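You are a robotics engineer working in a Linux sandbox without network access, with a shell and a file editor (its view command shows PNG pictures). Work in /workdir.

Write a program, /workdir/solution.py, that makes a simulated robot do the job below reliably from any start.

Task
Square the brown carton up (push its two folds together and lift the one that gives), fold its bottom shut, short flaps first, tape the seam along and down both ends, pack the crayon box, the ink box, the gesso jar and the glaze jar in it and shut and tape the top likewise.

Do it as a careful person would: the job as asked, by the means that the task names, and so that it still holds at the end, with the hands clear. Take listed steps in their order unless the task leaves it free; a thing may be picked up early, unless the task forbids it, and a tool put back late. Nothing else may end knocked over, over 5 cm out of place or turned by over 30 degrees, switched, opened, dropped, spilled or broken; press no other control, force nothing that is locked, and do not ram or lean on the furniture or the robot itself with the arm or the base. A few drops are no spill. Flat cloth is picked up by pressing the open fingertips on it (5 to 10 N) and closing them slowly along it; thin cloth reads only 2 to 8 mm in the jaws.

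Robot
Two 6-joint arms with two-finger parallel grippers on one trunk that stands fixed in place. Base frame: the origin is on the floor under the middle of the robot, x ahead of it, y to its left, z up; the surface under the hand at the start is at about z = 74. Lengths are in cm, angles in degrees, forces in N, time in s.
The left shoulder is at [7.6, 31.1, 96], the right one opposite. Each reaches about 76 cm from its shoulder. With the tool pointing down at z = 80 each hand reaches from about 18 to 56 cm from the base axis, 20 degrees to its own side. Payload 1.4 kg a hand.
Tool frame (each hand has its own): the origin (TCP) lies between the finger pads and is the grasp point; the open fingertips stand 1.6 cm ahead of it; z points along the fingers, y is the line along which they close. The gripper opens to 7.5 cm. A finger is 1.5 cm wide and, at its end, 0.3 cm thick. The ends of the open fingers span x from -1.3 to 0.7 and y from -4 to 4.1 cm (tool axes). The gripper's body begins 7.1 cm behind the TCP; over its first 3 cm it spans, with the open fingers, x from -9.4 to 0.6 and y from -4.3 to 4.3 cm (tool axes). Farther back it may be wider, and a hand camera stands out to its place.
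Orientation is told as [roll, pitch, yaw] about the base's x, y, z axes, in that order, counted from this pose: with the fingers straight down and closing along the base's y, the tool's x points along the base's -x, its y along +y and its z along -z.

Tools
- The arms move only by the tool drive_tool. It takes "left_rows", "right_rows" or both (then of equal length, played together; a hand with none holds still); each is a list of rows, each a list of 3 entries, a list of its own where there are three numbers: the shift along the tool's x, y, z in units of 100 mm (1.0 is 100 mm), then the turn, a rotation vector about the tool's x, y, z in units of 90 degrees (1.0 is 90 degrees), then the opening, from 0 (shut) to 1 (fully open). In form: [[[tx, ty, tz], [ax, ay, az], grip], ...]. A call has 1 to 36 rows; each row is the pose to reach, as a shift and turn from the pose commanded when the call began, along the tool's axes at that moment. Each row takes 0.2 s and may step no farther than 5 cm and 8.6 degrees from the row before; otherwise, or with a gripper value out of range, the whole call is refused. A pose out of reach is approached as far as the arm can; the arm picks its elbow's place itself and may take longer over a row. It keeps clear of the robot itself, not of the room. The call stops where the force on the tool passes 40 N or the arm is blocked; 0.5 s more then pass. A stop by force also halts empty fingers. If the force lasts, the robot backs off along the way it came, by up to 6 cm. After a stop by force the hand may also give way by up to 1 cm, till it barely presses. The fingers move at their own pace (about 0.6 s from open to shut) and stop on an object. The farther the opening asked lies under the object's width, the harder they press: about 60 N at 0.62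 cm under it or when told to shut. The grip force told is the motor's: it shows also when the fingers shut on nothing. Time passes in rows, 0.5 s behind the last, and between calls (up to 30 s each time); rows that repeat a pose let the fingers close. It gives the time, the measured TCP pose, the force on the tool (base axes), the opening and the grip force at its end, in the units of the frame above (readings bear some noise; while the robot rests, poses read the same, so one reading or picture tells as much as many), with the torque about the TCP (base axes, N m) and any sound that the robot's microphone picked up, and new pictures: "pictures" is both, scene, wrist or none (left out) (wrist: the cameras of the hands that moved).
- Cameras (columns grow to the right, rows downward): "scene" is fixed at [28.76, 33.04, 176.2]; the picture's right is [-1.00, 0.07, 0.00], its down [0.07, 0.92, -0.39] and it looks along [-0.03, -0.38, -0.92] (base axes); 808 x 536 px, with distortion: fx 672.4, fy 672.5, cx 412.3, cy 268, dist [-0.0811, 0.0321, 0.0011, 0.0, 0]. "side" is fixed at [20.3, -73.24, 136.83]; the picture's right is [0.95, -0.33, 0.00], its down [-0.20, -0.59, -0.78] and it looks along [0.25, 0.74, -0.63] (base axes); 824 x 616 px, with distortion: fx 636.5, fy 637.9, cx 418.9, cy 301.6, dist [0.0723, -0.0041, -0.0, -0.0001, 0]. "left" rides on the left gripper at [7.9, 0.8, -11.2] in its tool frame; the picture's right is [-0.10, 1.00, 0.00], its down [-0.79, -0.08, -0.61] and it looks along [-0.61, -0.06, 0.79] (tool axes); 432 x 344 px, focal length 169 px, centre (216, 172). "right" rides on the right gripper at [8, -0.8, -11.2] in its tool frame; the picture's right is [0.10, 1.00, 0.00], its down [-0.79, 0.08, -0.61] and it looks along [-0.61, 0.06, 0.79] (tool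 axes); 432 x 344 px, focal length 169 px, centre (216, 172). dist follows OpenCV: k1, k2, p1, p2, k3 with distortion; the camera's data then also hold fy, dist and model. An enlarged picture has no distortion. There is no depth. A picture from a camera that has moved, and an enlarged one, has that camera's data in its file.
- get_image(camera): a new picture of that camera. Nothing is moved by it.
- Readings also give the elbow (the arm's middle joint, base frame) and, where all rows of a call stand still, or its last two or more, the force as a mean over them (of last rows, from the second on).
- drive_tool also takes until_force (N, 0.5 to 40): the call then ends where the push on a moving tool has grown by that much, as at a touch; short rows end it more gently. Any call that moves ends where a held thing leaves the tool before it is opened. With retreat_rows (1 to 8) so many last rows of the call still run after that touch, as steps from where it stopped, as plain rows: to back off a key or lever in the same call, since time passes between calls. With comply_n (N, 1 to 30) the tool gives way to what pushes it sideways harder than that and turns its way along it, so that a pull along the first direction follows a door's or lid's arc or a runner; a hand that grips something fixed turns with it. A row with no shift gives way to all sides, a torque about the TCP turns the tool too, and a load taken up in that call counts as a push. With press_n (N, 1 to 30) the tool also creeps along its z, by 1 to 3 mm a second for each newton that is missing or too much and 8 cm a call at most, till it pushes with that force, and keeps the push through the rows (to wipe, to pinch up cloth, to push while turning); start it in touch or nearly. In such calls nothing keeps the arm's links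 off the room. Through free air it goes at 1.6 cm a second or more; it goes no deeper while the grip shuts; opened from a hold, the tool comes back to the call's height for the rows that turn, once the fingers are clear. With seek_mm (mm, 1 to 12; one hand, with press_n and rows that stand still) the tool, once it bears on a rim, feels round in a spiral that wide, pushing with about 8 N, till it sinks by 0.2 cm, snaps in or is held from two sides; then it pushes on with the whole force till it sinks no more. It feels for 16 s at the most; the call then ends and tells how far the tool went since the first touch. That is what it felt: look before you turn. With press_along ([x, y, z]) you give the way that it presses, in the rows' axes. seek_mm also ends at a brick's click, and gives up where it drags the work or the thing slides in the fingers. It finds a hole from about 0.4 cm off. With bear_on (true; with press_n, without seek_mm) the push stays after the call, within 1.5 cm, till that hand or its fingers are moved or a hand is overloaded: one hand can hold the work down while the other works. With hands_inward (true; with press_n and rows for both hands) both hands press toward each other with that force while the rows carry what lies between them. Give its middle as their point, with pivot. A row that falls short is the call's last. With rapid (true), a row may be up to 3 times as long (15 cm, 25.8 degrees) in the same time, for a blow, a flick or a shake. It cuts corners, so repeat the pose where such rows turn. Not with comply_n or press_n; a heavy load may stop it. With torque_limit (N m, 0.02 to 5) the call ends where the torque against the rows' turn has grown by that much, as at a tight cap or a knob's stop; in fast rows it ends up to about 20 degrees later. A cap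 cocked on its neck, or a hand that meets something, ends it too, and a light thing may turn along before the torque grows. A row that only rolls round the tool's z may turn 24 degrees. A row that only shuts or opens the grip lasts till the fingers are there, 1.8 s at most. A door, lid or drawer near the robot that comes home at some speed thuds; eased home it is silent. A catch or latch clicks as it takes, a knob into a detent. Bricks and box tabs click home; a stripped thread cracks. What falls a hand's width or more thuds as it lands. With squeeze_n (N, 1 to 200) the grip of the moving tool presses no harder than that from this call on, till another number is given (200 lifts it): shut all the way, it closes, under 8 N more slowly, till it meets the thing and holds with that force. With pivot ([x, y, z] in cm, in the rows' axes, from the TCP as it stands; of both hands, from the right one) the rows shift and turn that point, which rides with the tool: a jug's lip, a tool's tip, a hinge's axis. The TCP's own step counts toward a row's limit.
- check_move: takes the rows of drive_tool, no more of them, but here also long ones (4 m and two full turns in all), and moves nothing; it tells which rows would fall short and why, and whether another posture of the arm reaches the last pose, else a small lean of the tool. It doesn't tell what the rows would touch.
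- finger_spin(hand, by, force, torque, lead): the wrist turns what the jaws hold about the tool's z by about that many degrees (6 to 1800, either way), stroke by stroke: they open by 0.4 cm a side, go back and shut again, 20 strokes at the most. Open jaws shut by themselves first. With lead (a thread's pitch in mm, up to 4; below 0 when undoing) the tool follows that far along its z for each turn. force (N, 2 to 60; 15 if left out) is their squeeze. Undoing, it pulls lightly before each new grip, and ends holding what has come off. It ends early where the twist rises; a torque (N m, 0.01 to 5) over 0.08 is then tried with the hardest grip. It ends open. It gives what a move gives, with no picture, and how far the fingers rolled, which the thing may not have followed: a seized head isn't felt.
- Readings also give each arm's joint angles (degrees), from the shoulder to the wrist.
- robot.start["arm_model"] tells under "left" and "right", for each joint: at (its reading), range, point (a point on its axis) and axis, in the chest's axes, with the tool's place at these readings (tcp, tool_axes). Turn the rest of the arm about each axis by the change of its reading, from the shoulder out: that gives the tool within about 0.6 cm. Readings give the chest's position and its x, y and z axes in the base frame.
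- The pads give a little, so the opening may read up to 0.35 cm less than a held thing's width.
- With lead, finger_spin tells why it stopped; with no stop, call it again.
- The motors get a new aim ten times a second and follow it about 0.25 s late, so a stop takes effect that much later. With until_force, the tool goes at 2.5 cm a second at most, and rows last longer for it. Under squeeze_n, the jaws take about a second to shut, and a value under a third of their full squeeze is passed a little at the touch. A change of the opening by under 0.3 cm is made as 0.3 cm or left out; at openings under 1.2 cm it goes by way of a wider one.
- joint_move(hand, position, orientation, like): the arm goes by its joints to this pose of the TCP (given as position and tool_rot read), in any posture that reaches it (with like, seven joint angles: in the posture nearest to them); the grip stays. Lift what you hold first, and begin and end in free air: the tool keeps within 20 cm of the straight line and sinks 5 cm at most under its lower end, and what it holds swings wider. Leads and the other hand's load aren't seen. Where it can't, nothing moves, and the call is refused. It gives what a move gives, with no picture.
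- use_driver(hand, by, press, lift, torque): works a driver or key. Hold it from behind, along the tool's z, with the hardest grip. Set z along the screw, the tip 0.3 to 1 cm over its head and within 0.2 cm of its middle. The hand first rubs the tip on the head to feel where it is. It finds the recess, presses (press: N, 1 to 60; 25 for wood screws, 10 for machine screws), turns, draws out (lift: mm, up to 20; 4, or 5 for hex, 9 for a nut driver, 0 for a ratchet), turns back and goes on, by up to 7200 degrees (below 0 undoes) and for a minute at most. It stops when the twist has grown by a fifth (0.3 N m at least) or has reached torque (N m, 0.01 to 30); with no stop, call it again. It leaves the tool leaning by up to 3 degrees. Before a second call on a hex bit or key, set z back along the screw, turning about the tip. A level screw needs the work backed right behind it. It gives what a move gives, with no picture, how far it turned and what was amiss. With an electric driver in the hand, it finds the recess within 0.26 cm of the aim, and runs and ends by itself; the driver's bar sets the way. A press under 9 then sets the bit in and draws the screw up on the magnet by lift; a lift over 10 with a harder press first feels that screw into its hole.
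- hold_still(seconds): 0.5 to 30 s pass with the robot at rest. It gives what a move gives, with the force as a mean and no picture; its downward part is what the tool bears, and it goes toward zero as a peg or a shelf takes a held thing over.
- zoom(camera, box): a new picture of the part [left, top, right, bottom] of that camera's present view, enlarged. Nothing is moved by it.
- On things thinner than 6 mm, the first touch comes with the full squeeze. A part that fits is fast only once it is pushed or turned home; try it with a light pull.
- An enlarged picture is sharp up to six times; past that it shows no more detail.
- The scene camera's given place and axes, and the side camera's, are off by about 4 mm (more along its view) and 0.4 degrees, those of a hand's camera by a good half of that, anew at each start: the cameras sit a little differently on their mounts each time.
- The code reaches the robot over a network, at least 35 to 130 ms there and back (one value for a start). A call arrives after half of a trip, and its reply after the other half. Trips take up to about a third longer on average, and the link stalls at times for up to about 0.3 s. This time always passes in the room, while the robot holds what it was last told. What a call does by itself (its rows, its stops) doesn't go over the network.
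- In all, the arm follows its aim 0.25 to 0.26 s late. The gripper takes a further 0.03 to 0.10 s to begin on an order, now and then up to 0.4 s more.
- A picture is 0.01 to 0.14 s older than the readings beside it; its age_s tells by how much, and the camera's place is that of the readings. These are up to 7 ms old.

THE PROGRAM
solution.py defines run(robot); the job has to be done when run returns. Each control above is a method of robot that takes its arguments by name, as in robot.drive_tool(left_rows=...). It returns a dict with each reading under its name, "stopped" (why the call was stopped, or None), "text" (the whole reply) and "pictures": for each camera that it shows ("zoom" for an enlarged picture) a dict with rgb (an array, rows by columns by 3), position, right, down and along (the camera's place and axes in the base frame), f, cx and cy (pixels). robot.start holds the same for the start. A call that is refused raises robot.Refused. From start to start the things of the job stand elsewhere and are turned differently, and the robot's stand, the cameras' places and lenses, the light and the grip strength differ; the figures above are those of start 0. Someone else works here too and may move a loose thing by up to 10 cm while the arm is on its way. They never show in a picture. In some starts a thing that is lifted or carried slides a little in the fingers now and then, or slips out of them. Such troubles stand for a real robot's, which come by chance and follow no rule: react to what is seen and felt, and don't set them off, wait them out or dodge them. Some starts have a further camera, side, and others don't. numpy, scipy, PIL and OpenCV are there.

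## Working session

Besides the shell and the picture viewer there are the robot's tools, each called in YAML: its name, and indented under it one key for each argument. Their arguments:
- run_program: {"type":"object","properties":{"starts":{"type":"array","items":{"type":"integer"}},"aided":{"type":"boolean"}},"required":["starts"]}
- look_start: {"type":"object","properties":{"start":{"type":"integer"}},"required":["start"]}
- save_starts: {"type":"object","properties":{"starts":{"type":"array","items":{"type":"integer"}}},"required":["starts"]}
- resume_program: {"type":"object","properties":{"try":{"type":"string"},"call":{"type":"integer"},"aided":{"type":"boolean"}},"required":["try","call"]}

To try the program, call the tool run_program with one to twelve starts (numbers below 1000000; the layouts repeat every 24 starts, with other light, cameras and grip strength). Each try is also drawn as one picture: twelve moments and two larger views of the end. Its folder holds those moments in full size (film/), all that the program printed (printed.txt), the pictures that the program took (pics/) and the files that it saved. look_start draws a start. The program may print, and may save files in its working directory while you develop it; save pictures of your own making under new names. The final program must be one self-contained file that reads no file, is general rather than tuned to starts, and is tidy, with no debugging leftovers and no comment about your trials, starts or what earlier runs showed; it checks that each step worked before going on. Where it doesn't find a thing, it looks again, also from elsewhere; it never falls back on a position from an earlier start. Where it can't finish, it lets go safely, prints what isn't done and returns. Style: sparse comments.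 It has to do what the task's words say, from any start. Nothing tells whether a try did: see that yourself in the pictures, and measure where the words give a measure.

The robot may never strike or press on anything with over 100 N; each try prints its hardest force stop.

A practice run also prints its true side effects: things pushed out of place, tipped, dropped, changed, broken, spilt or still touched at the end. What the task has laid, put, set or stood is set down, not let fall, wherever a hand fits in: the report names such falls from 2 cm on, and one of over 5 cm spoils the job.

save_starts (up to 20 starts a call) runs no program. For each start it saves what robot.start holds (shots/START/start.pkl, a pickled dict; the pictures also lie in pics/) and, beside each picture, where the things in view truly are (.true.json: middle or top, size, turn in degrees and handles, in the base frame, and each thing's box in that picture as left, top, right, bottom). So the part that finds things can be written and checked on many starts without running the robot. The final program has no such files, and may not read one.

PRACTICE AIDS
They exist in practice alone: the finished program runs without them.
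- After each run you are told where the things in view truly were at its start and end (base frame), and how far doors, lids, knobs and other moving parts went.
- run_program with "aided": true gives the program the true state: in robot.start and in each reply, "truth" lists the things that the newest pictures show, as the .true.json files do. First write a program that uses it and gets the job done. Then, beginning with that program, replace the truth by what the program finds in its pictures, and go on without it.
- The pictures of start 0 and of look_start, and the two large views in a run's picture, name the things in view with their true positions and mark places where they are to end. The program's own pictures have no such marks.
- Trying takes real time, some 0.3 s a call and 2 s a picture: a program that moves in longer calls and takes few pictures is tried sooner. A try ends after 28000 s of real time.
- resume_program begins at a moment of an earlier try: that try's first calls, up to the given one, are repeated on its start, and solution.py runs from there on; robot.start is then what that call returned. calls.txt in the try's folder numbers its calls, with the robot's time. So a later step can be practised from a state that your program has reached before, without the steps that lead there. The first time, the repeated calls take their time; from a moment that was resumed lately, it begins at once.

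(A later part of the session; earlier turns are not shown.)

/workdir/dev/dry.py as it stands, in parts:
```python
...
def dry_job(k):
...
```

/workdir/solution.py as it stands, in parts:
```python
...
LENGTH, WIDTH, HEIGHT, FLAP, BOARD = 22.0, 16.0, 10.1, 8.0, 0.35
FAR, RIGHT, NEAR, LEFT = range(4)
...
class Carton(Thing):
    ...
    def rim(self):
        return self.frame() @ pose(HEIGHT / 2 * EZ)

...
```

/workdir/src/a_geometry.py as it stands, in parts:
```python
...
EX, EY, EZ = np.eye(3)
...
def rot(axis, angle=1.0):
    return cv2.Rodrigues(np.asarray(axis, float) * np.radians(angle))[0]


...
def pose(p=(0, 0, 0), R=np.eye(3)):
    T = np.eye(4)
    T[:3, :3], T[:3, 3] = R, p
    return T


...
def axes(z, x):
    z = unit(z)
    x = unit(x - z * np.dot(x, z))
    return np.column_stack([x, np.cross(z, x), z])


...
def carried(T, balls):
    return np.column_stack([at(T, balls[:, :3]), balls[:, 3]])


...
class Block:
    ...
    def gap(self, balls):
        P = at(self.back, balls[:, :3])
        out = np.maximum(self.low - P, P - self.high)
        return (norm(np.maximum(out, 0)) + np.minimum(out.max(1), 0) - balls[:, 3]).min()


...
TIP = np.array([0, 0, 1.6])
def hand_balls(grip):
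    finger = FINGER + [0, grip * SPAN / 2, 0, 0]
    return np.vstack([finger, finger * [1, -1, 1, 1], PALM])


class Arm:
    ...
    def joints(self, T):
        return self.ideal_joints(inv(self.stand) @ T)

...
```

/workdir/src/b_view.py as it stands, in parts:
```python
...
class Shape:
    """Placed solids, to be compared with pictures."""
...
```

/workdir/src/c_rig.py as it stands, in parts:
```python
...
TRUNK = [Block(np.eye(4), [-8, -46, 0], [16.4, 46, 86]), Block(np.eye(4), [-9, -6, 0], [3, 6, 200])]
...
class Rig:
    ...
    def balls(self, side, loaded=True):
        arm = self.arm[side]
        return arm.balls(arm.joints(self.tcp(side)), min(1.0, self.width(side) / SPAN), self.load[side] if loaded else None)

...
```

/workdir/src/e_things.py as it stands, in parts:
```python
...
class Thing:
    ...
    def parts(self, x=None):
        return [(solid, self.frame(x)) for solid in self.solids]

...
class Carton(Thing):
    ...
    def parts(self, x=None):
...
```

```bash
cd /workdir && cat > tmp/t8.py <<'E'
exec(open('/workdir/dev/dry.py').read().split("if __name__")[0])
j=dry_job(5); c=j.carton; c.lying=False; c.lower=np.full(4,90.); arm=j.rig.arm['left']
def pinch(rim,flap,angle,out,tilt):
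    sign = 1 if flap == FAR else -1
    F = rim @ pose([sign * (WIDTH - BOARD) / 2, 0, 0], rot(EY, -sign * angle))
    return F @ pose([0, 9 + out, 5.5], rot(EX, tilt) @ axes(-EY, -EZ)) @ pose(-TIP)
for yaw in (0,10,20):
  for x,y in ((37,-13),(38,-20),(42,-12),(42,-20),(46,-22)):
    c.x[:]=x,y,yaw,74,90,0,0,0,0; out=[]
    for flap in (NEAR,FAR):
      for tilt in (0,10,20,35,50):
        Q=[arm.joints(pinch(c.rim(),flap,a,o,tilt)) for a,o in ((0,6),(0,0),(25,0),(50,0),(76,0),(42,6))]
        out.append('%4.0f/%2.0f'%(min(map(arm.margin,Q)),min(TRUNK[0].gap(arm.balls(q)[:-5]) for q in Q)))
      out.append(' |')
    print(yaw,x,y,*out)
E
python3 tmp/t8.py
```

```text
0 37 -13   -8/ 6   12/10    6/10  -15/11  -82/13  |   -9/ 8   -8/ 6   -7/ 4   -3/ 2    6/ 2  |
0 38 -20   -1/ 7   20/11   12/11    6/12 -109/12  |   -0/10    1/ 7    3/ 5    9/ 3   18/ 3  |
0 42 -12   -1/ 9    9/14    3/15  -69/14 -122/13  |   -1/13    0/10    1/ 8    3/ 6    9/ 4  |
0 42 -20    5/10   18/14   10/15  -43/13 -146/12  |    6/13    8/11    9/ 9   13/ 6  -16/ 5  |
0 46 -22   11/13   18/17    9/19  -85/13 -192/11  |   15/16   16/14   17/12  -14/10  -50/ 8  |
10 37 -13  -16/ 4    2/ 5   16/ 5    7/ 7  -18/ 9  |  -18/ 4  -16/ 2  -13/ 1   -4/ 0    9/ 1  |
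10 38 -20   -6/ 5    9/ 6   24/ 6   11/ 7  -19/10  |   -6/ 6   -4/ 3    0/ 2    9/ 1   22/ 2  |
10 42 -12   -8/ 6   11/10   12/10    6/11  -69/13  |   -9/ 8   -8/ 6   -6/ 4    1/ 3   11/ 3  |
10 42 -20   -1/ 6   16/10   21/10    9/11  -63/13  |   -0/ 9    2/ 7    5/ 5   13/ 4   24/ 4  |
10 46 -22    6/ 9   25/13   20/14    9/15 -107/13  |    8/12   10/11   13/ 9   20/ 7  -20/ 6  |
20 37 -13  -24/-1   -8/ 0    7/ 0   15/ 3    9/ 7  |  -24/ 0  -20/-1  -14/-1   -1/-0   17/-0  |
20 38 -20  -11/ 0    2/ 1   13/ 1   22/ 4   11/ 7  |  -11/ 2   -6/ 0   -0/-0   12/ 0   30/ 0  |
20 42 -12  -14/ 4    1/ 5   16/ 5   11/ 7    9/10  |  -16/ 4  -13/ 3   -9/ 2    2/ 1   16/ 2  |
20 42 -20   -6/ 4    8/ 5   20/ 5   19/ 7   10/10  |   -5/ 5   -1/ 3    4/ 2   15/ 2   30/ 3  |
20 46 -22    2/ 6   16/ 9   29/ 9   18/10  -10/12  |    3/ 9    7/ 7   11/ 6   21/ 5   22/ 5  |
```

```bash
cd /workdir && cat > tmp/t8.py <<'E'
exec(open('/workdir/dev/dry.py').read().split("if __name__")[0])
j=dry_job(5); c=j.carton; c.lying=False; c.lower=np.full(4,90.); arm=j.rig.arm['left']
def pinch(rim,flap,angle,out,tilt,h=5.5,y=9):
    sign = 1 if flap == FAR else -1
    F = rim @ pose([sign * (WIDTH - BOARD) / 2, 0, 0], rot(EY, -sign * angle))
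    return F @ pose([0, y + out, h], rot(EX, tilt) @ axes(-EY, -EZ)) @ pose(-TIP)
for flap in (NEAR,FAR):
  for tilt in (10,20,28,35,42,50):
    out=[]
    for other in (42,85):
      for a in (50,65,72,78):
        c.x[:]=40,-15,0,74,90,other,88,other,88
        P=c.parts(); del P[3*flap+2]
        B=carried(pinch(c.rim(),flap,a,0,tilt),hand_balls(0.05)); out.append('%5.1f'%Shape(P).gap(B))
      out.append('|')
    print(flap,tilt,*out)
for yaw in (35,45):
  for x,y in ((39,-13),(39,-20),(43,-12),(43,-20),(46,-20)):
    c.x[:]=x,y,yaw,74,90,0,0,0,0; out=[]
    for flap in (NEAR,FAR):
      for tilt in (10,20,28,35,50):
        Q=[arm.joints(pinch(c.rim(),flap,a,o,tilt)) for a,o in ((42,0),(42,6))]
        out.append('%4.0f/%2.0f'%(min(map(arm.margin,Q)),min(TRUNK[0].gap(arm.balls(q)[:-5]) for q in Q)))
      out.append(' |')
    print(yaw,x,y,*out)
E
python3 tmp/t8.py
```

```text
2 10   1.4   0.9   0.3  -0.2 |   1.3   0.9   0.3  -0.2 |
2 20   0.8   0.9   0.2  -0.2 |   1.7   0.6   0.2  -0.2 |
2 28   0.1   0.1   0.1  -0.3 |   1.8   0.3   0.0  -0.4 |
2 35  -0.4  -0.8  -0.8  -0.8 |   2.0   0.4  -0.1  -0.7 |
2 42  -0.2  -1.0  -1.6  -1.3 |   2.1   0.5  -0.4  -0.7 |
2 50  -0.0  -0.9  -1.7  -1.3 |   2.2   0.5  -0.3  -1.3 |
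0 10   1.4   0.9   0.3  -0.2 |   1.3   0.9   0.3  -0.2 |
0 20   0.8   0.9   0.2  -0.2 |   1.7   0.6   0.2  -0.2 |
0 28   0.1   0.1   0.1  -0.3 |   1.8   0.3   0.0  -0.4 |
0 35  -0.4  -0.8  -0.8  -0.8 |   2.0   0.4  -0.1  -0.7 |
0 42  -0.2  -1.0  -1.6  -1.3 |   2.1   0.5  -0.4  -0.7 |
0 50  -0.0  -0.9  -1.7  -1.3 |   2.2   0.5  -0.3  -1.3 |
35 39 -13   -3/-4   15/-2   22/-1   28/ 1   45/ 5  |   -4/ 4   14/ 6   19/ 7   26/ 6   42/ 6  |
35 39 -20    6/-4   26/-2   33/-1   39/ 1   51/ 5  |    7/ 5   27/ 6   34/ 7   41/ 6   48/ 6  |
35 43 -12    2/ 0   21/ 1   28/ 3   35/ 4   42/ 8  |    0/ 5   18/ 8   23/ 9   28/10   44/ 9  |
35 43 -20   10/ 0   29/ 1   40/ 3   47/ 4   48/ 8  |   10/ 5   28/ 8   39/ 9   45/10   51/ 9  |
35 46 -20   13/ 3   32/ 4   46/ 6   53/ 7   46/11  |   12/ 6   30/ 9   43/11   49/12   54/12  |
45 39 -13   -3/-4   14/-2   19/-1   24/ 1   39/ 4  |   -0/ 4   18/ 3   25/ 2   33/ 2   41/ 4  |
45 39 -20    8/-4   25/-2   32/-1   37/ 1   51/ 4  |   11/ 4   34/ 3   41/ 2   41/ 2   39/ 4  |
45 43 -12   -0/-3   18/-2   23/-0   29/ 1   45/ 5  |    1/ 4   20/ 6   26/ 6   33/ 5   45/ 6  |
45 43 -20   10/-3   27/-2   37/-0   43/ 1   58/ 5  |   12/ 5   33/ 6   44/ 6   46/ 5   42/ 6  |
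45 46 -20   13/ 0   30/ 1   42/ 2   48/ 4   57/ 7  |   14/ 5   34/ 8   47/ 9   49/ 8   44/ 8  |
```

```bash
cd /workdir && ls && ls src dev tmp && wc -l src/* && cat src/a_geometry.py
```

```text
__pycache__
dev
pics
runs
shots
solution.py
src
start0
tmp
dev:
body.py
bot.py
cam.py
dry.py
e1.py
e10.py
e11.py
e12.py
e13.py
e2.py
e3.py
e4.py
e5.py
e6.py
e7.py
e8.py
e9.py
ed.py
extra.py
h_step.py
harvest.py
kin.py
last.py
lg.py
lib.py
mk.py
mk2.py
nt.sh
off.py
ov.py
tail.py
x1.py

src:
a_geometry.py
b_view.py
c_rig.py
d_calibrate.py
e_things.py
f_bench.py
g_fold.py
h_hold.py
i_tape.py
j_pack.py
k_job.py

tmp:
c1.py
c2.py
c3.py
c4.py
c5.py
c6.py
c7.py
c8.py
cache1.py
e.py
g1.py
g2.py
h1.py
h2.py
h3.py
h4.py
hook.py
lay.py
layouts.pkl
lg.py
m.png
m1.png
m2.png
m3.png
mont.py
ov.png
p1.py
q1.py
r1.py
src_bak1
t1.py
t2.py
t3.py
t4.py
t5.py
t6.py
t7.py
t8.py
t_kin.py
v1.py
v2.py
v3.py
v4.py
v5.py
v6.py
w.py
  227 src/a_geometry.py
  215 src/b_view.py
  177 src/c_rig.py
  108 src/d_calibrate.py
  130 src/e_things.py
  208 src/f_bench.py
  203 src/g_fold.py
   84 src/h_hold.py
  156 src/i_tape.py
  103 src/j_pack.py
   86 src/k_job.py
 1697 total
"""Squares up a carton, tapes its bottom, packs the paint kit in it and tapes the top.

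Lengths are in cm, angles in degrees, forces in N. Poses are 4 x 4 matrices in the base frame,
as the cameras see it once arms and cameras have been calibrated against each other.
"""
from itertools import product

import cv2
import numpy as np
from scipy import ndimage
from scipy.spatial.transform import Rotation

EX, EY, EZ = np.eye(3)
ZERO = np.zeros(3)
DOWN = np.diag([-1.0, 1.0, -1.0])
SIGN = {'left': 1.0, 'right': -1.0}
OTHER = {'left': 'right', 'right': 'left'}


class Trouble(Exception):
    """A step did not go as planned."""


# ---------------------------------------------------------------- geometry

def norm(v):
    return np.linalg.norm(v, axis=-1)


def unit(v):
    return np.asarray(v, float) / norm(v)[..., None]


def sin(a):
    return np.sin(np.radians(a))


def cos(a):
    return np.cos(np.radians(a))


def bearing(v):
    return np.degrees(np.arctan2(v[1], v[0]))


def wrap(a, period=360.0):
    return (a + period / 2) % period - period / 2


def rot(axis, angle=1.0):
    return cv2.Rodrigues(np.asarray(axis, float) * np.radians(angle))[0]


def rotvec(R):
    return np.degrees(Rotation.from_matrix(R).as_rotvec())


def pose(p=(0, 0, 0), R=np.eye(3)):
    T = np.eye(4)
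    T[:3, :3], T[:3, 3] = R, p
    return T


def level(p, yaw=0.0):
    return pose(p, rot(EZ, yaw))


def nudge(x):
    return pose(x[:3], rot(x[3:]))


def inv(T):
    return pose(-T[:3, :3].T @ T[:3, 3], T[:3, :3].T)


def at(T, p):
    return np.asarray(p, float) @ T[:3, :3].T + T[:3, 3]


def moved(T, shift):
    return pose(T[:3, 3] + shift, T[:3, :3])


def apart(A, B):
    """The distance and the turn between two poses."""
    trace = np.trace(A[:3, :3].T @ B[:3, :3])
    return norm(A[:3, 3] - B[:3, 3]), np.degrees(np.arccos(np.clip((trace - 1) / 2, -1, 1)))


def blend(A, B, s):
    return pose(A[:3, 3] * (1 - s) + B[:3, 3] * s, A[:3, :3] @ rot(rotvec(A[:3, :3].T @ B[:3, :3]), s))


def axes(z, x):
    z = unit(z)
    x = unit(x - z * np.dot(x, z))
    return np.column_stack([x, np.cross(z, x), z])


def tool(p, yaw=0.0, pitch=0.0, roll=0.0, twist=0.0, point=(0, 0, 0)):
    """The tool with its `point` at p; from straight down, pitch points it ahead and roll to the left."""
    R = rot(EZ, yaw) @ rot(EY, -pitch) @ rot(EX, roll) @ DOWN @ rot(EZ, twist)
    return pose(p - R @ point, R)


def carried(T, balls):
    return np.column_stack([at(T, balls[:, :3]), balls[:, 3]])


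def beads(a, b, radius, count):
    return np.column_stack([np.linspace(a, b, count), np.full(count, radius)])


def ball_gap(A, B):
    return (norm(A[:, None, :3] - B[None, :, :3]) - A[:, None, 3] - B[None, :, 3]).min()


class Block:
    """A box to keep clear of."""

    def __init__(self, T, low, high):
        self.back, self.low, self.high = inv(T), np.array(low, float), np.array(high, float)

    def gap(self, balls):
        P = at(self.back, balls[:, :3])
        out = np.maximum(self.low - P, P - self.high)
        return (norm(np.maximum(out, 0)) + np.minimum(out.max(1), 0) - balls[:, 3]).min()


# ---------------------------------------------------------------- arms

FINGER = np.array([(0, 0.15, 1.1, 0.55), (-0.6, 0.4, -0.6, 1.0), (-0.8, 0.7, -2.6, 1.3), (-3.0, 0.7, -2.8, 1.2),
                   (-1.0, 1.2, -5.2, 1.6), (-5.0, 1.0, -4.8, 1.5), (-8.2, 1.2, -6.2, 1.7)])
PALM = np.array([(x, y, -8.2, 2.0) for x in (-7.6, -4.4, -1.2) for y in (-2.6, 2.6)]
                + [(-4.4, 0, -12, 3.2), (-4.4, 0, -16.6, 3.8), (8.5, 0, -12, 2.4), (5, 0, -13.2, 1.2), (1.5, 0, -14, 1.2)])
SPAN = 7.5
TIP = np.array([0, 0, 1.6])


def hand_balls(grip):
    finger = FINGER + [0, grip * SPAN / 2, 0, 0]
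    return np.vstack([finger, finger * [1, -1, 1, 1], PALM])


class Arm:
    """Kinematics, softness and calibration of one arm. Joints: turn, shoulder, elbow, pitch, swing, roll."""
    UPPER, FORE, BEND, WRIST, HAND, OFFSET = 26.4, 25.22, 13.76, 7.39, 16.64, 4.39
    LOW = np.array([-148.0, -88, 24, -88, 2, -118])
    HIGH = np.array([173.0, 118, 175, 88, 178, 118])
    # Degrees per N m: what the motors give, and what gives behind them without showing in the readings.
    GIVE = np.degrees(1 / np.array([350, 350, 350, 13.5, 13.5, 10]))
    FLEX = np.array([0, 0.04, 0.04, 0.25, 0.75, 1.0])

    def __init__(self, side):
        self.sign = -SIGN[side]
        self.base = np.array([6.0, 30.0 * SIGN[side], 96.0])
        self.calibrate(np.zeros(18))

    def calibrate(self, x):
        self.offsets, self.mount = x[:6], nudge(x[6:12])
        self.stand = pose(self.base) @ nudge(x[12:]) @ pose(-self.base)

    def links(self, q):
        """A point on each joint's axis, those axes and the tool, for an ideal arm."""
        s, turned = self.sign, rot(EZ, self.sign * q[0])
        pitched = turned @ rot(EY, q[1] + q[2] + q[3])
        shoulder = self.base + 2.0 * turned[:, 0]
        elbow = shoulder + self.UPPER * turned @ rot(EY, q[1])[:, 2]
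        wrist = elbow + self.FORE * turned @ rot(EY, q[1] + q[2] - self.BEND)[:, 2]
        swing = wrist + self.WRIST * pitched[:, 2]
        R = pitched @ rot(EX, s * (q[4] - 90)) @ rot(EZ, s * q[5])
        return (np.array([self.base, shoulder, elbow, wrist, swing, swing]),
                np.array([s * EZ, *[turned[:, 1]] * 3, s * pitched[:, 0], s * R[:, 2]]),
                pose(swing + R @ [self.OFFSET, 0, self.HAND], R))

    def ideal_joints(self, T):
        s, R = self.sign, T[:3, :3]
        v = T[:3, 3] - R @ [self.OFFSET, 0, self.HAND] - self.base
        M = rot(EZ, -bearing(v)) @ R
        pitch = 110 + wrap(bearing([M[2, 2], M[0, 2]]) - 110)
        out, up = norm(v[:2]) - 2.0 - self.WRIST * sin(pitch), v[2] - self.WRIST * cos(pitch)
        stretch = (out ** 2 + up ** 2 - self.UPPER ** 2 - self.FORE ** 2) / (2 * self.UPPER * self.FORE)
        knee = np.degrees(np.arccos(np.clip(stretch, -1, 1)))
        shoulder = bearing([up, out]) - bearing([self.UPPER + self.FORE * cos(knee), self.FORE * sin(knee)])
        elbow = knee + self.BEND - 100 * max(stretch - 1, 0)
        swing = 90 - s * np.degrees(np.arcsin(np.clip(M[1, 2], -1, 1)))
        return np.array([s * bearing(v), shoulder, elbow, pitch - shoulder - elbow, swing, s * bearing([M[1, 1], M[1, 0]])])

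    def joints(self, T):
        return self.ideal_joints(inv(self.stand) @ T)

    def place(self, q):
        return self.stand @ self.links(q)[2]

    def sag(self, q):
        P, A, T = self.links(q)
        masses = [(1.0, (P[1] + P[2]) / 2, 2), (1.0, (P[2] + P[3]) / 2, 3), (0.5, P[4], 4), (0.9, at(T, [-3, 0, -10]), 6)]
        lever = sum(kg * (p - P) * (np.arange(6) < above)[:, None] for kg, p, above in masses)
        return self.FLEX * 0.0981 * (A[:, 1] * lever[:, 0] - A[:, 0] * lever[:, 1])

    def to_readings(self, T):
        q = self.joints(T)
        return self.links(q - self.offsets - self.sag(q))[2]

    def from_readings(self, T, command=None):
        q = self.ideal_joints(T)
        strain = 0 if command is None else (q - self.ideal_joints(command)) * self.FLEX / self.GIVE
        return self.place(q + self.offsets + self.sag(q + self.offsets) + strain)

    def pushing(self, T, *loads):
        """The aim under which the tool stands at T while it exerts each (force, point of the tool)."""
        q = self.joints(T)
        P, A, U = self.links(q)
        torque = sum((A * np.cross(at(U, point) - P, force)).sum(1) for force, point in loads) / 100
        return self.place(q + (self.GIVE + self.FLEX) * torque)

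    def margin(self, q):
        return min(np.minimum(a - self.LOW, self.HIGH - a).min() for a in (q, q - self.offsets))

    def balls(self, q, grip=0.0, load=None):
        """Hand, load, forearm and, as the last five, the upper arm."""
        P, _, T = self.links(q)
        hand = hand_balls(grip) if load is None else np.vstack([hand_balls(grip), load])
        return carried(self.stand, np.vstack([carried(T, hand), beads(P[4], P[3], 4.2, 3), beads(P[3], P[2], 4.2, 6)[1:],
                                              beads(P[2], P[1], 4.8, 6)[1:]]))
```

```bash
cd /workdir && cat src/c_rig.py
```

```text
# ---------------------------------------------------------------- moving and looking

TRUNK = [Block(np.eye(4), [-8, -46, 0], [16.4, 46, 86]), Block(np.eye(4), [-9, -6, 0], [3, 6, 200])]
PARK = {'left': tool([22, 58, 100], 40, 20), 'right': tool([22, -55, 100], -40, 20)}


def spaced(last, stations, cm, deg):
    """Steps of at most that size from the hands' last poses through the stations."""
    steps = []
    for station in stations:
        count = int((np.array([apart(last[side], T) for side, T in station.items()]) / [cm, deg]).max()) + 1
        steps += [{side: blend(last[side], T, (i + 1) / count) for side, T in station.items()} for i in range(count)]
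        last = station
    return steps


class Rig:
    """The robot, spoken to in calibrated poses."""

    def __init__(self, robot):
        self.robot, self.now = robot, robot.start
        self.arm = {side: Arm(side) for side in SIGN}
        self.sent = {side: self.reading(side) for side in SIGN}
        self.grip = {side: min(1.0, self.width(side) / SPAN) for side in SIGN}
        self.load, self.weight, self.aims = dict.fromkeys(SIGN), dict.fromkeys(SIGN, (ZERO, ZERO)), {}
        self.adrift = set()
        self.lens = {camera: View(robot.start['pictures'][camera]) for camera in ('scene', *SIGN)}
        self.mount = {side: inv(self.sent[side]) @ self.lens[side].T for side in SIGN}
        self.scene_error = np.eye(4)
        self.heard = ''

    def reading(self, side):
        R = Rotation.from_euler('xyz', self.now[side + '_tool_rot'], degrees=True).as_matrix()
        return pose(self.now[side + '_position'], R @ DOWN)

    def tcp(self, side):
        return self.arm[side].from_readings(self.reading(side), self.sent[side])

    def aim(self, side):
        return self.aims[side] if side in self.aims else self.tcp(side)

    def width(self, side):
        return self.now[side + '_grip_width']

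    def balls(self, side, loaded=True):
        arm = self.arm[side]
        return arm.balls(arm.joints(self.tcp(side)), min(1.0, self.width(side) / SPAN), self.load[side] if loaded else None)

    def play(self, steps, **options):
        """Sends the hands through their poses, a step to a row, bearing what they carry."""
        told = [{side: self.arm[side].to_readings(self.arm[side].pushing(T, self.weight[side])) for side, T in step.items()} for step in steps]
        told, self.heard = spaced(self.sent, told, 4.9, 8.5), ''
        while told:
            batch, told = told[:36], told[36:]
            rows = {side + '_rows': [[(D[:3, 3] / 10).tolist(), (rotvec(D[:3, :3]) / 90).tolist(), float(self.grip[side])]
                                     for D in (inv(self.sent[side]) @ step[side] for step in batch)] for side in batch[0]}
            try:
                self.now = self.robot.drive_tool(pictures='none', **rows, **options)
            except self.robot.Refused as refusal:
                raise Trouble(f'a move was refused: {refusal}')
            self.heard += str(self.now.get('heard') or '')
            if self.now['stopped'] or 'out of reach' in self.now['text']:
                self.sent.update({side: self.reading(side) for side in batch[0]})
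                self.aims.update({side: self.tcp(side) for side in batch[0]})
                self.adrift = set(SIGN)
                raise Trouble(f'a move was cut short: {self.now["stopped"] or "out of reach"}')
            self.sent.update(batch[-1])
        self.aims.update(steps[-1])

    def glide(self, *stations, cm=2.5, deg=6.0, rest=0, **options):
        """Straight moves through the stations, each a pose for one hand or both."""
        for station in stations:
            for side, T in station.items():
                if self.arm[side].margin(self.arm[side].joints(T)) < 0:
                    raise Trouble(f'a pose is out of reach of the {side} arm')
        steps = spaced({side: self.aim(side) for side in SIGN}, stations, cm, deg)
        self.play(steps + steps[-1:] * rest, **options)

    def settle(self, poses, points, within=0.07):
        """Corrects the aims until each hand's point stands where its pose has it. Returns the corrections."""
        trims = dict.fromkeys(poses, ZERO)
        for _ in range(6):
            self.glide({side: moved(T, trims[side]) for side, T in poses.items()}, cm=1.0, rest=1)
            misses = {side: at(T, points[side]) - at(self.tcp(side), points[side]) for side, T in poses.items()}
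            if all(abs(miss[2]) < within and norm(miss) < 3 * within for miss in misses.values()):
                break
            trims = {side: np.clip(trims[side] + 0.8 * misses[side], -1.2, 1.2) for side in poses}
        return trims

    def jaws(self, side, grip, **options):
        self.grip[side] = grip
        self.play([{side: self.aim(side)}] * 2, **options)
        return self.width(side)

    def wait(self, seconds):
        self.now = self.robot.hold_still(seconds=seconds)

    def clearance(self, side, q, blocks, other=None, grip=None, load=None):
        balls = self.arm[side].balls(q, self.grip[side] if grip is None else grip, self.load[side] if load is None else load)
        gaps = [block.gap(balls) for block in blocks] + [block.gap(balls[:-5]) - 1 for block in TRUNK]
        return min(gaps + ([] if other is None else [ball_gap(balls, other) - 1.5]))

    def route(self, side, start, goal, blocks):
        """Postures that lead round the blocks and the other arm."""
        arm, other = self.arm[side], self.balls(OTHER[side]) + [0, 0, 0, 3.5]
        room = lambda q: self.clearance(side, q, blocks, other)
        ends = [(q, room(q)) for q in (start, goal)]
        need = lambda q: min([3.0] + [gap - 0.3 + 0.06 * norm(q - end) for end, gap in ends])

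        def free(a, b):
            shares = np.linspace(0, 1, int(abs(b - a).max() / 2.5) + 2)[1:]
            return all(room(q) >= need(q) for q in a + np.outer(shares, b - a))

        if free(start, goal):
            return [start, goal]
        random, trees = np.random.default_rng(0), ([[start]], [[goal]])
        for attempt in range(1500):
            tree, far = trees[attempt % 2], trees[1 - attempt % 2]
            q = start + (goal - start) * random.random() + random.normal(size=6) * min(45, 10 + attempt / 4)
            branch = min(tree, key=lambda b: norm(b[-1] - q))
            q = branch[-1] + (q - branch[-1]) * min(1, 40 / norm(q - branch[-1]))
            if arm.margin(q) > 5 and free(branch[-1], q):
                tree.append(branch + [q])
                link = min(far, key=lambda b: norm(b[-1] - q))
                if free(q, link[-1]):
                    way = (tree[-1] + link[::-1])[::1 if attempt % 2 == 0 else -1]
                    short, i = way[:1], 0
                    while i < len(way) - 1:
                        i = next(j for j in range(len(way) - 1, i, -1) if j == i + 1 or free(way[i], way[j]))
                        short.append(way[i])
                    return short
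        raise Trouble(f'the {side} arm finds no free way')

    def travel(self, side, T, blocks, cm=3.8, deg=7.5):
        arm = self.arm[side]
        if arm.margin(arm.joints(T)) < 0:
            raise Trouble(f'a pose is out of reach of the {side} arm')
        way = self.route(side, arm.joints(self.aim(side)), arm.joints(T), blocks)
        path = []
        for a, b in zip(way, way[1:]):
            probe = [arm.place(q) for q in np.linspace(a, b, 11)]
            count = int(10 * (np.array([apart(A, B) for A, B in zip(probe, probe[1:])]) / [cm, deg]).max()) + 1
            path += [arm.place(q) for q in np.linspace(a, b, count + 1)[1:]]
        self.play([{side: T} for T in path + path[-1:]])
        if side in self.adrift:
            self.anchor(side)

    def anchor(self, side):
        """After a stop the pose that the arm was last told is unknown; an absolute move sets it anew."""
        T = self.sent[side]
        angles = Rotation.from_matrix(T[:3, :3] @ DOWN).as_euler('xyz', degrees=True)
        try:
            self.now = self.robot.joint_move(hand=side, position=T[:3, 3].tolist(), orientation=angles.tolist(),
                                             like=list(self.now[side + '_joint angles']))
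            self.adrift.discard(side)
        except self.robot.Refused:
            pass

    def camera_pose(self, camera):
        if camera == 'scene':
            return self.lens[camera].T @ self.scene_error
        return self.tcp(camera) @ self.mount[camera] @ self.arm[camera].mount

    def view(self, camera, target=None, radius=None):
        """A new picture; with a target, enlarged to that radius round it."""
        T = self.camera_pose(camera)
        if target is None:
            picture = self.robot.get_image(camera=camera)['pictures'][camera]
        else:
            whole = self.lens[camera].at(T)
            half = np.clip(radius * whole.scale(target) / whole.size[1], 0.08, 0.5) * whole.size
            middle = np.clip(whole.pixels(target), half, whole.size - half)
            box = np.r_[middle - half, middle + half].astype(int).tolist()
            picture = self.robot.zoom(camera=camera, box=box)['pictures']['zoom']
        return View(picture, T, np.vstack([self.balls(side, False) for side in SIGN]))
```

```bash
cd /workdir && cat src/b_view.py src/d_calibrate.py
```

```text
# ---------------------------------------------------------------- pictures

# Ranges of hue (degrees), saturation and value.
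COLOURS = {'card': ((24, 46), (60, 190), (25, 300)), 'mat': ((105, 180), (25, 140), (40, 300)),
           'blue': ((198, 268), (30, 300), (20, 300)), 'red': ((-40, 14), (45, 300), (25, 300)),
           'yellow': ((38, 64), (120, 300), (90, 300)), 'white': ((-99, 400), (-99, 32), (195, 300)),
           'tape': ((20, 44), (110, 300), (20, 300)), 'dark': ((-99, 400), (-99, 300), (-99, 105))}


class View:
    """A picture with its camera, and the balls that stand for the robot in it."""

    def __init__(self, picture, T=None, robot=np.zeros((0, 4))):
        self.picture, self.robot = picture, robot
        self.rgb = np.ascontiguousarray(picture['rgb'], np.uint8)
        self.size = np.array(self.rgb.shape[1::-1])
        self.T = pose(picture['position'], axes(picture['along'], np.array(picture['right']))) if T is None else T
        self.eye = self.T[:3, 3]
        self.K = np.array([[picture['f'], 0, picture['cx'] - 0.5], [0, picture.get('fy', picture['f']), picture['cy'] - 0.5], [0, 0, 1]])
        self.dist = np.array(picture.get('dist', np.zeros(5)), float)
        self.cache = {}

    def at(self, T):
        return View(self.picture, T, self.robot)

    def scale(self, p):
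        return self.K[0, 0] / norm(p - self.eye)

    def pixels(self, P):
        Q = (np.asarray(P) - self.eye) @ self.T[:3, :3]
        depth = np.maximum(Q[..., 2], 1e-3)
        x, y = Q[..., 0] / depth, Q[..., 1] / depth
        if self.dist.any():
            k1, k2, p1, p2, k3 = self.dist
            r2 = np.minimum(x * x + y * y, 1.5)
            gain = 1 + r2 * (k1 + r2 * (k2 + r2 * k3))
            x, y = x * gain + 2 * p1 * x * y + p2 * (r2 + 2 * x * x), y * gain + p1 * (r2 + 2 * y * y) + 2 * p2 * x * y
        return np.stack([x * self.K[0, 0] + self.K[0, 2], y * self.K[1, 1] + self.K[1, 2]], -1)

    def rays(self, uv):
        """Directions in the camera's own axes."""
        flat = cv2.undistortPoints(np.asarray(uv, float).reshape(-1, 1, 2), self.K, self.dist).reshape(-1, 2)
        return unit(np.column_stack([flat, np.ones(len(flat))]))

    def unhidden(self):
        """1 where the robot does not cover the picture."""
        if 'unhidden' not in self.cache:
            width, height = self.size // 4
            rays = self.rays(np.mgrid[:height, :width][::-1].reshape(2, -1).T * 4 + 1.5) @ self.T[:3, :3].T
            to = self.robot[:, :3] - self.eye
            far = norm(to) > self.robot[:, 3] + 2.5
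            limit = np.sqrt(1 - ((self.robot[far, 3] + 0.3) / norm(to[far])) ** 2)
            free = (rays @ unit(to[far]).T < limit).all(1).reshape(height, width)
            self.cache['unhidden'] = cv2.resize(free.astype(np.float32), tuple(self.size))
        return self.cache['unhidden']

    def colour(self, name):
        """From -1 to 1: how well each pixel has that colour; 0 where the robot is in the way."""
        if name not in self.cache:
            hsv = cv2.cvtColor(cv2.GaussianBlur(self.rgb, (0, 0), 1.0), cv2.COLOR_RGB2HSV).astype(np.float32)
            hsv[..., 0] = (2 * hsv[..., 0] + 60) % 360 - 60
            low, high = np.array(COLOURS[name], np.float32).T
            depth = np.minimum(hsv - low, high - hsv) / np.float32([4, 12, 12])
            self.cache[name] = np.clip(depth.min(2), -1, 1) * self.unhidden()
        return self.cache[name]

    def edges(self, blur):
        """Edges as the cosine and sine of twice their direction, spread by `blur` pixels."""
        if 'edges' not in self.cache:
            smooth = cv2.GaussianBlur(self.rgb.astype(np.float32), (0, 0), 1.1)
            dx, dy = cv2.Sobel(smooth, -1, 1, 0), cv2.Sobel(smooth, -1, 0, 1)
            channel = (dx ** 2 + dy ** 2).argmax(2)[..., None]
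            dx, dy = (np.take_along_axis(d, channel, 2)[..., 0] for d in (dx, dy))
            strength, angle = cv2.cartToPolar(dx, dy)
            ridge = cv2.Canny(np.int16(4 * dx), np.int16(4 * dy), 20, 40, L2gradient=True) > 0
            weight = ridge * strength ** 2 / (strength ** 2 + 22 ** 2) / np.maximum(abs(np.cos(angle)), abs(np.sin(angle)))
            self.cache['edges'] = -np.dstack([np.cos(2 * angle), np.sin(2 * angle)]) * (weight * self.unhidden())[..., None]
        blur = max(1.0, round(2 * blur) / 2)
        if blur not in self.cache:
            spread = cv2.GaussianBlur(self.cache['edges'], (0, 0), blur) * (2.5 * blur)
            self.cache[blur] = (spread / (1 + norm(spread) ** 4)[..., None] ** 0.25).astype(np.float32)
        return self.cache[blur]

    def sample(self, layer, P):
        return cv2.remap(layer, self.pixels(P).astype(np.float32), None, cv2.INTER_LINEAR)


class Solid:
    """A convex prism with points strewn along its edges and over its ends."""

    def __init__(self, outline, z0, z1, colour, step):
        A = np.array(outline, float)
        D = np.roll(A, -1, 0) - A
        out = unit(np.column_stack([D[:, 1], -D[:, 0], np.zeros(len(A))]))
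        self.planes = np.vstack([np.column_stack([out, -(out[:, :2] * A).sum(1)]), [0, 0, 1, -z1], [0, 0, -1, z0]])
        lines = [(np.r_[a, z], np.r_[d, 0]) for a, d in zip(A, D) for z in (z0, z1)]
        if len(A) == 4:
            lines += [(np.r_[a, z0], (z1 - z0) * EZ) for a in A]
        edges = [(a + s * d, unit(d)) for a, d in lines for n in [round(norm(d) / step + 0.1)] for s in (np.arange(n) + 0.5) / n]
        self.edges, self.along = np.array(edges).transpose(1, 0, 2)
        low, high = A.min(0), A.max(0)
        counts = np.ceil((high - low) / (2 * step)).astype(int)
        grid = low + (high - low) * (np.array(list(np.ndindex(*counts))) + 0.5) / counts
        grid = grid[(grid @ self.planes[:-2, :2].T + self.planes[:-2, 3] < -0.1).all(1)]
        self.faces = np.array([np.r_[p, z] for p in grid for z in (z0, z1)] if colour else []).reshape(-1, 3)
        self.colour = colour


def slab(low, high, colour, step):
    return Solid([low[:2], (high[0], low[1]), high[:2], (low[0], high[1])], low[2], high[2], colour, step)


def drum(middle, radius, z0, z1, colour, step):
    turns = np.linspace(0, 360, max(8, round(6 * radius / step)), endpoint=False)
    return Solid(np.array(middle) + radius * np.column_stack([cos(turns), sin(turns)]), z0, z1, colour, step)


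class Shape:
    """Placed solids, to be compared with pictures."""

    def __init__(self, parts, screens=()):
        self.edges = np.vstack([at(T, solid.edges) for solid, T in parts])
        self.along = np.vstack([solid.along @ T[:3, :3].T for solid, T in parts])
        self.faces = np.vstack([at(T, solid.faces) for solid, T in parts])
        self.colours = np.array([solid.colour for solid, _ in parts for _ in solid.faces])
        planes = [solid.planes @ inv(T) for solid, T in [*parts, *screens]]
        self.planes, self.firsts = np.vstack(planes), np.cumsum([0] + [len(p) for p in planes[:-1]])
        self.middle = self.edges.mean(0)

    def gap(self, balls):
        outside = self.planes[:, :3] @ balls[:, :3].T + self.planes[:, 3:]
        return (np.maximum.reduceat(outside, self.firsts) - balls[:, 3]).min()

    def visible(self, P, eye):
        outside = self.planes[:, :3] @ P.T + self.planes[:, 3:] + 0.04
        rate = self.planes[:, :3] @ (eye - P).T
        reach = -outside / np.where(rate == 0, 1e-9, rate)
        enter = np.maximum.reduceat(np.where(rate < 0, reach, 0), self.firsts)
        leave = np.minimum.reduceat(np.where(rate >= 0, reach, 1), self.firsts)
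        return (np.maximum(enter, 0) >= np.minimum(leave, 1)).all(0)

    def compare(self, view, blur, shifts=np.zeros((1, 3))):
        """For each shift: the match of edges, that of colours, and the share of the shape that is in sight."""
        edge, colour, sight = np.zeros((3, len(shifts)))
        seen = self.visible(self.edges, view.eye)
        if seen.any():
            P, scale = self.edges[seen], view.scale(self.middle)
            run = (view.pixels(P + 0.01 * self.along[seen]) - view.pixels(P)) / (0.01 * scale)
            angle, weight = 2 * np.arctan2(run[:, 1], run[:, 0]), np.minimum(1, 1.5 * norm(run)) / len(self.edges)
            found = view.sample(view.edges(blur * scale), P + shifts[:, None])
            edge = found[..., 0] @ (np.cos(angle) * weight) + found[..., 1] @ (np.sin(angle) * weight)
            sight = view.sample(view.unhidden(), P + shifts[:, None]) @ weight
        seen = self.visible(self.faces, view.eye)
        for name in set(self.colours[seen]):
            P = self.faces[seen & (self.colours == name)]
            colour = colour + view.sample(view.colour(name), P + shifts[:, None]).sum(1) / len(self.faces)
        return np.array([edge, colour, sight])

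    def score(self, views, blur, shifts=np.zeros((1, 3))):
        return sum([1, 0.5, -0.15] @ self.compare(view, blur, shifts) * min(1, view.scale(self.middle) / 7) for view in views)

    def quality(self, views):
        """The share of the edges in sight that is found, likewise of the colour, and how much is in sight."""
        edge, colour, sight = sum(self.compare(view, 0.15)[:, 0] for view in views)
        return edge / max(sight, 1e-3), colour / max(sight, 1e-3), sight


def clearest(shape, views, count):
    worth = lambda view: shape.compare(view, 0.4)[2, 0] * min(view.scale(shape.middle), 9) * unit(view.eye - shape.middle)[2]
    return sorted(views, key=worth, reverse=True)[:count]


def sweep(build, guess, views, reach, turn, turn_step):
    """The best place (x, y, yaw, ...) on a grid round the guess."""
    line = np.arange(-round(reach / 0.7), round(reach / 0.7) + 1) * 0.7
    shifts = np.array([(x, y, 0) for x in line for y in line if x * x + y * y <= (reach + 0.5) ** 2])
    best = (-np.inf, None)
    for yaw in np.arange(-round(turn / turn_step), round(turn / turn_step) + 1) * turn_step:
        x = np.array(guess, float)
        x[2] += yaw
        scores = build(x).score(views, 0.5, shifts)
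        x[:2] += shifts[scores.argmax(), :2]
        best = max(best, (scores.max(), x), key=lambda entry: entry[0])
    return best[1]


def refine(build, guess, views, steps, blurs=(0.4, 0.2, 0.1)):
    """Climbs to the best match, one parameter at a time; a step of 0 leaves a parameter alone."""
    x = np.array(guess, float)
    for blur in blurs:
        best = build(x).score(views, blur)[0]
        for size in (blur, blur / 2):
            for _ in range(5):
                before = best
                for move in np.diag(np.array(steps, float) * size)[np.flatnonzero(steps)]:
                    for trial in (x + move, x - move):
                        score = build(trial).score(views, blur)[0]
                        if score > best:
                            best, x = score, trial
                            break
                if best == before:
                    break
    return x


def colour_plan(views, name, z):
    """How far the views agree on a colour at height z, on a grid of 1 cm. Also gives the grid's points."""
    X, Y = np.mgrid[15:95, -80:50]
    P = np.dstack([X, Y, np.full(X.shape, z)])
    steep = [np.clip(-unit(P - view.eye)[..., 2], 0, 1) ** 2 for view in views]
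    votes = sum(view.sample(view.colour(name), P) * w for view, w in zip(views, steep))
    voters = sum(view.sample(view.unhidden(), P) * w for view, w in zip(views, steep))
    return (votes + voters) / 2 / (voters + 0.1), P[..., :2]


# ---------------------------------------------------------------- calibration

# Varied postures from which the hand cameras see the table.
POSTURES = {
    'left': [(30, 11, 105, 45, 108, 15), (36, 4, 101, 42, 96, -29), (5, -9, 109, 66, 56, -72), (15, 14, 88, 45, 58, -93),
             (17, 17, 113, 34, 64, -88), (-7, -7, 147, 24, 37, -106), (73, 22, 83, 48, 117, -78), (69, 8, 86, 67, 101, -106),
             (18, 24, 76, 59, 52, 42), (1, 24, 68, 62, 57, 66), (45, 30, 94, 30, 77, 73)],
    'right': [(8, 18, 113, 59, 118, 16), (-34, 4, 136, 6, 65, 33), (-18, 12, 125, -4, 83, 11), (-47, -17, 114, 72, 44, -13),
              (0, -25, 137, 23, 86, 55), (15, 7, 78, 70, 112, 106), (37, 51, 51, 69, 124, 93), (7, 13, 123, -5, 95, 104),
              (30, 44, 54, 65, 84, -36), (35, 38, 82, 45, 83, -80), (-12, 0, 96, 56, 49, -81)]}
# Expected errors: joint offsets, camera mount and stand of each arm, then the scene camera.
ARM_SPREAD = [1.5, 1.5, 1.5, 3, 3, 4] + [0.15] * 6 + [0.6, 0.6, 0.3, 0.3, 0.3, 0.01]
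SPREAD = np.array(ARM_SPREAD * 2 + [0.3, 0.3, 0.5, 0.25, 0.25, 0.25])
OWN_FINGERS = np.array([(0.5, 0.41), (0.61, 0.62), (0.72, 0.7), (0.72, 0.84), (0.65, 1), (0.35, 1), (0.29, 0.84), (0.29, 0.68), (0.39, 0.62)])


def features(view, on_hand):
    mask = np.full(view.rgb.shape[:2], 255, np.uint8)
    if on_hand:
        cv2.fillPoly(mask, [(OWN_FINGERS * view.size).astype(np.int32)], 0)
    keys, marks = cv2.SIFT_create(contrastThreshold=0.02).detectAndCompute(cv2.cvtColor(view.rgb, cv2.COLOR_RGB2GRAY), mask)
    if len(keys) < 2:
        return np.zeros((2, 3)), np.zeros((2, 128)), np.zeros(2)
    sizes = np.degrees([key.size / view.K[0, 0] for key in keys])
    return view.rays(np.array([key.pt for key in keys]) - 0.25), np.sqrt(marks / marks.sum(1, keepdims=True)), sizes


def matches(shots):
    """For each feature seen twice: both pictures, both rays and the noise to expect."""
    found, pairs = [features(view, camera in SIGN) for camera, view in shots], []
    for i, j in product(range(len(shots)), repeat=2):
        if j < i and norm(shots[i][1].eye - shots[j][1].eye) > 4:
            (rays_i, marks_i, sizes_i), (rays_j, marks_j, sizes_j) = found[i], found[j]
            likeness = marks_i @ marks_j.T
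            best = likeness.argmax(1)
            second, first = np.sqrt(np.maximum(2 - 2 * np.partition(likeness, -2)[:, -2:], 0)).T
            good = np.flatnonzero((first < 0.75 * second) & (likeness.argmax(0)[best] == np.arange(len(best))))
            if len(good) >= 6:
                pairs.append((np.full(len(good), i), np.full(len(good), j), rays_i[good], rays_j[best[good]],
                              0.06 + 0.02 * np.maximum(sizes_i[good], sizes_j[best[good]])))
    if not pairs:
        raise Trouble('the cameras have nothing in common to calibrate by')
    return [np.concatenate(column) for column in zip(*pairs)]


def miss(A, B, rays_a, rays_b):
    """By what angle each pair of rays fails to meet."""
    a, b = np.einsum('nij,nj->ni', A[:, :3, :3], rays_a), np.einsum('nij,nj->ni', B[:, :3, :3], rays_b)
    across = unit(B[:, :3, 3] - A[:, :3, 3])
    na, nb = np.cross(across, a), np.cross(across, b)
    return np.degrees((na * b).sum(1) / np.sqrt(norm(na) ** 2 + norm(nb) ** 2 + 1e-3))


def adjust(cameras, pairs):
    """The errors under which most rays meet, and how many do. `cameras` gives the pictures' poses for given errors."""
    x, step = np.zeros(len(SPREAD)), 1e-3
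    C = cameras(x)
    near = abs(miss(C[pairs[0]], C[pairs[1]], pairs[2], pairs[3])) < 9
    i, j, rays_i, rays_j, noise = (column[near] for column in pairs)
    nudges, rows = [nudge(d * step) for d in np.eye(6)], np.arange(len(i))
    for scale in np.repeat([2, 0.6, 0.2, 0.1], 4):
        C = cameras(x)
        error = miss(C[i], C[j], rays_i, rays_j)
        by_camera = np.zeros((len(i), len(C), 6))
        for k, N in enumerate(nudges):
            by_camera[rows, i, k] = miss((C @ N)[i], C[j], rays_i, rays_j) - error
            by_camera[rows, j, k] = miss(C[i], (C @ N)[j], rays_i, rays_j) - error
        changes = [np.linalg.inv(C) @ cameras(x + d * step) for d in np.eye(len(x))]
        by_error = np.array([np.column_stack([D[:, :3, 3], rotvec(D[:, :3, :3])]).ravel() for D in changes])
        J = by_camera.reshape(len(i), -1) @ by_error.T / step ** 2
        spread = np.maximum(noise, scale)
        weight = 0.3 / (spread * (1 + (error / spread) ** 2)) ** 2
        x = x - np.linalg.solve(J.T @ (J * weight[:, None]) + np.diag(SPREAD ** -2), J.T @ (weight * error) + x / SPREAD ** 2)
    C = cameras(x)
    return x, int((abs(miss(C[i], C[j], rays_i, rays_j)) < 2 * noise).sum())


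def calibrate(rig, blocks):
    """Finds the errors of arms and cameras from features seen in several pictures. Returns the corrected views."""
    shots, readings = [], []
    rig.grip = dict.fromkeys(SIGN, 0.0)
    for side in SIGN:
        rig.travel(side, PARK[side], blocks)
    for side in SIGN:
        for T in [rig.arm[side].place(np.array(q, float)) for q in POSTURES[side]]:
            rig.travel(side, T, blocks)
            shots.append((side, rig.view(side)))
            readings.append(rig.reading(side))
        rig.travel(side, PARK[side], blocks)
    shots += [('scene', rig.view('scene')), ('scene', rig.view('scene', np.array([52, -12, 76]), 36))]
    seen = [(side, rig.arm[side].ideal_joints(T)) for (side, _), T in zip(shots, readings)]
    seen = [(side, q + rig.arm[side].sag(q)) for side, q in seen]

    def cameras(x):
        for side, part in zip(SIGN, (x[:18], x[18:36])):
            rig.arm[side].calibrate(part)
        rig.scene_error = nudge(x[36:])
        hands = [rig.arm[side].place(q + rig.arm[side].offsets) @ rig.mount[side] @ rig.arm[side].mount for side, q in seen]
        return np.array(hands + [rig.camera_pose('scene')] * 2)

    x, agreeing = adjust(cameras, matches(shots))
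    rig.aims.clear()
    if agreeing < 300:
        raise Trouble('arms and cameras could not be calibrated')
    return [View(view.picture, T, carried(T @ inv(view.T), view.robot) if camera in SIGN else view.robot)
            for (camera, view), T in zip(shots, cameras(x))]
```

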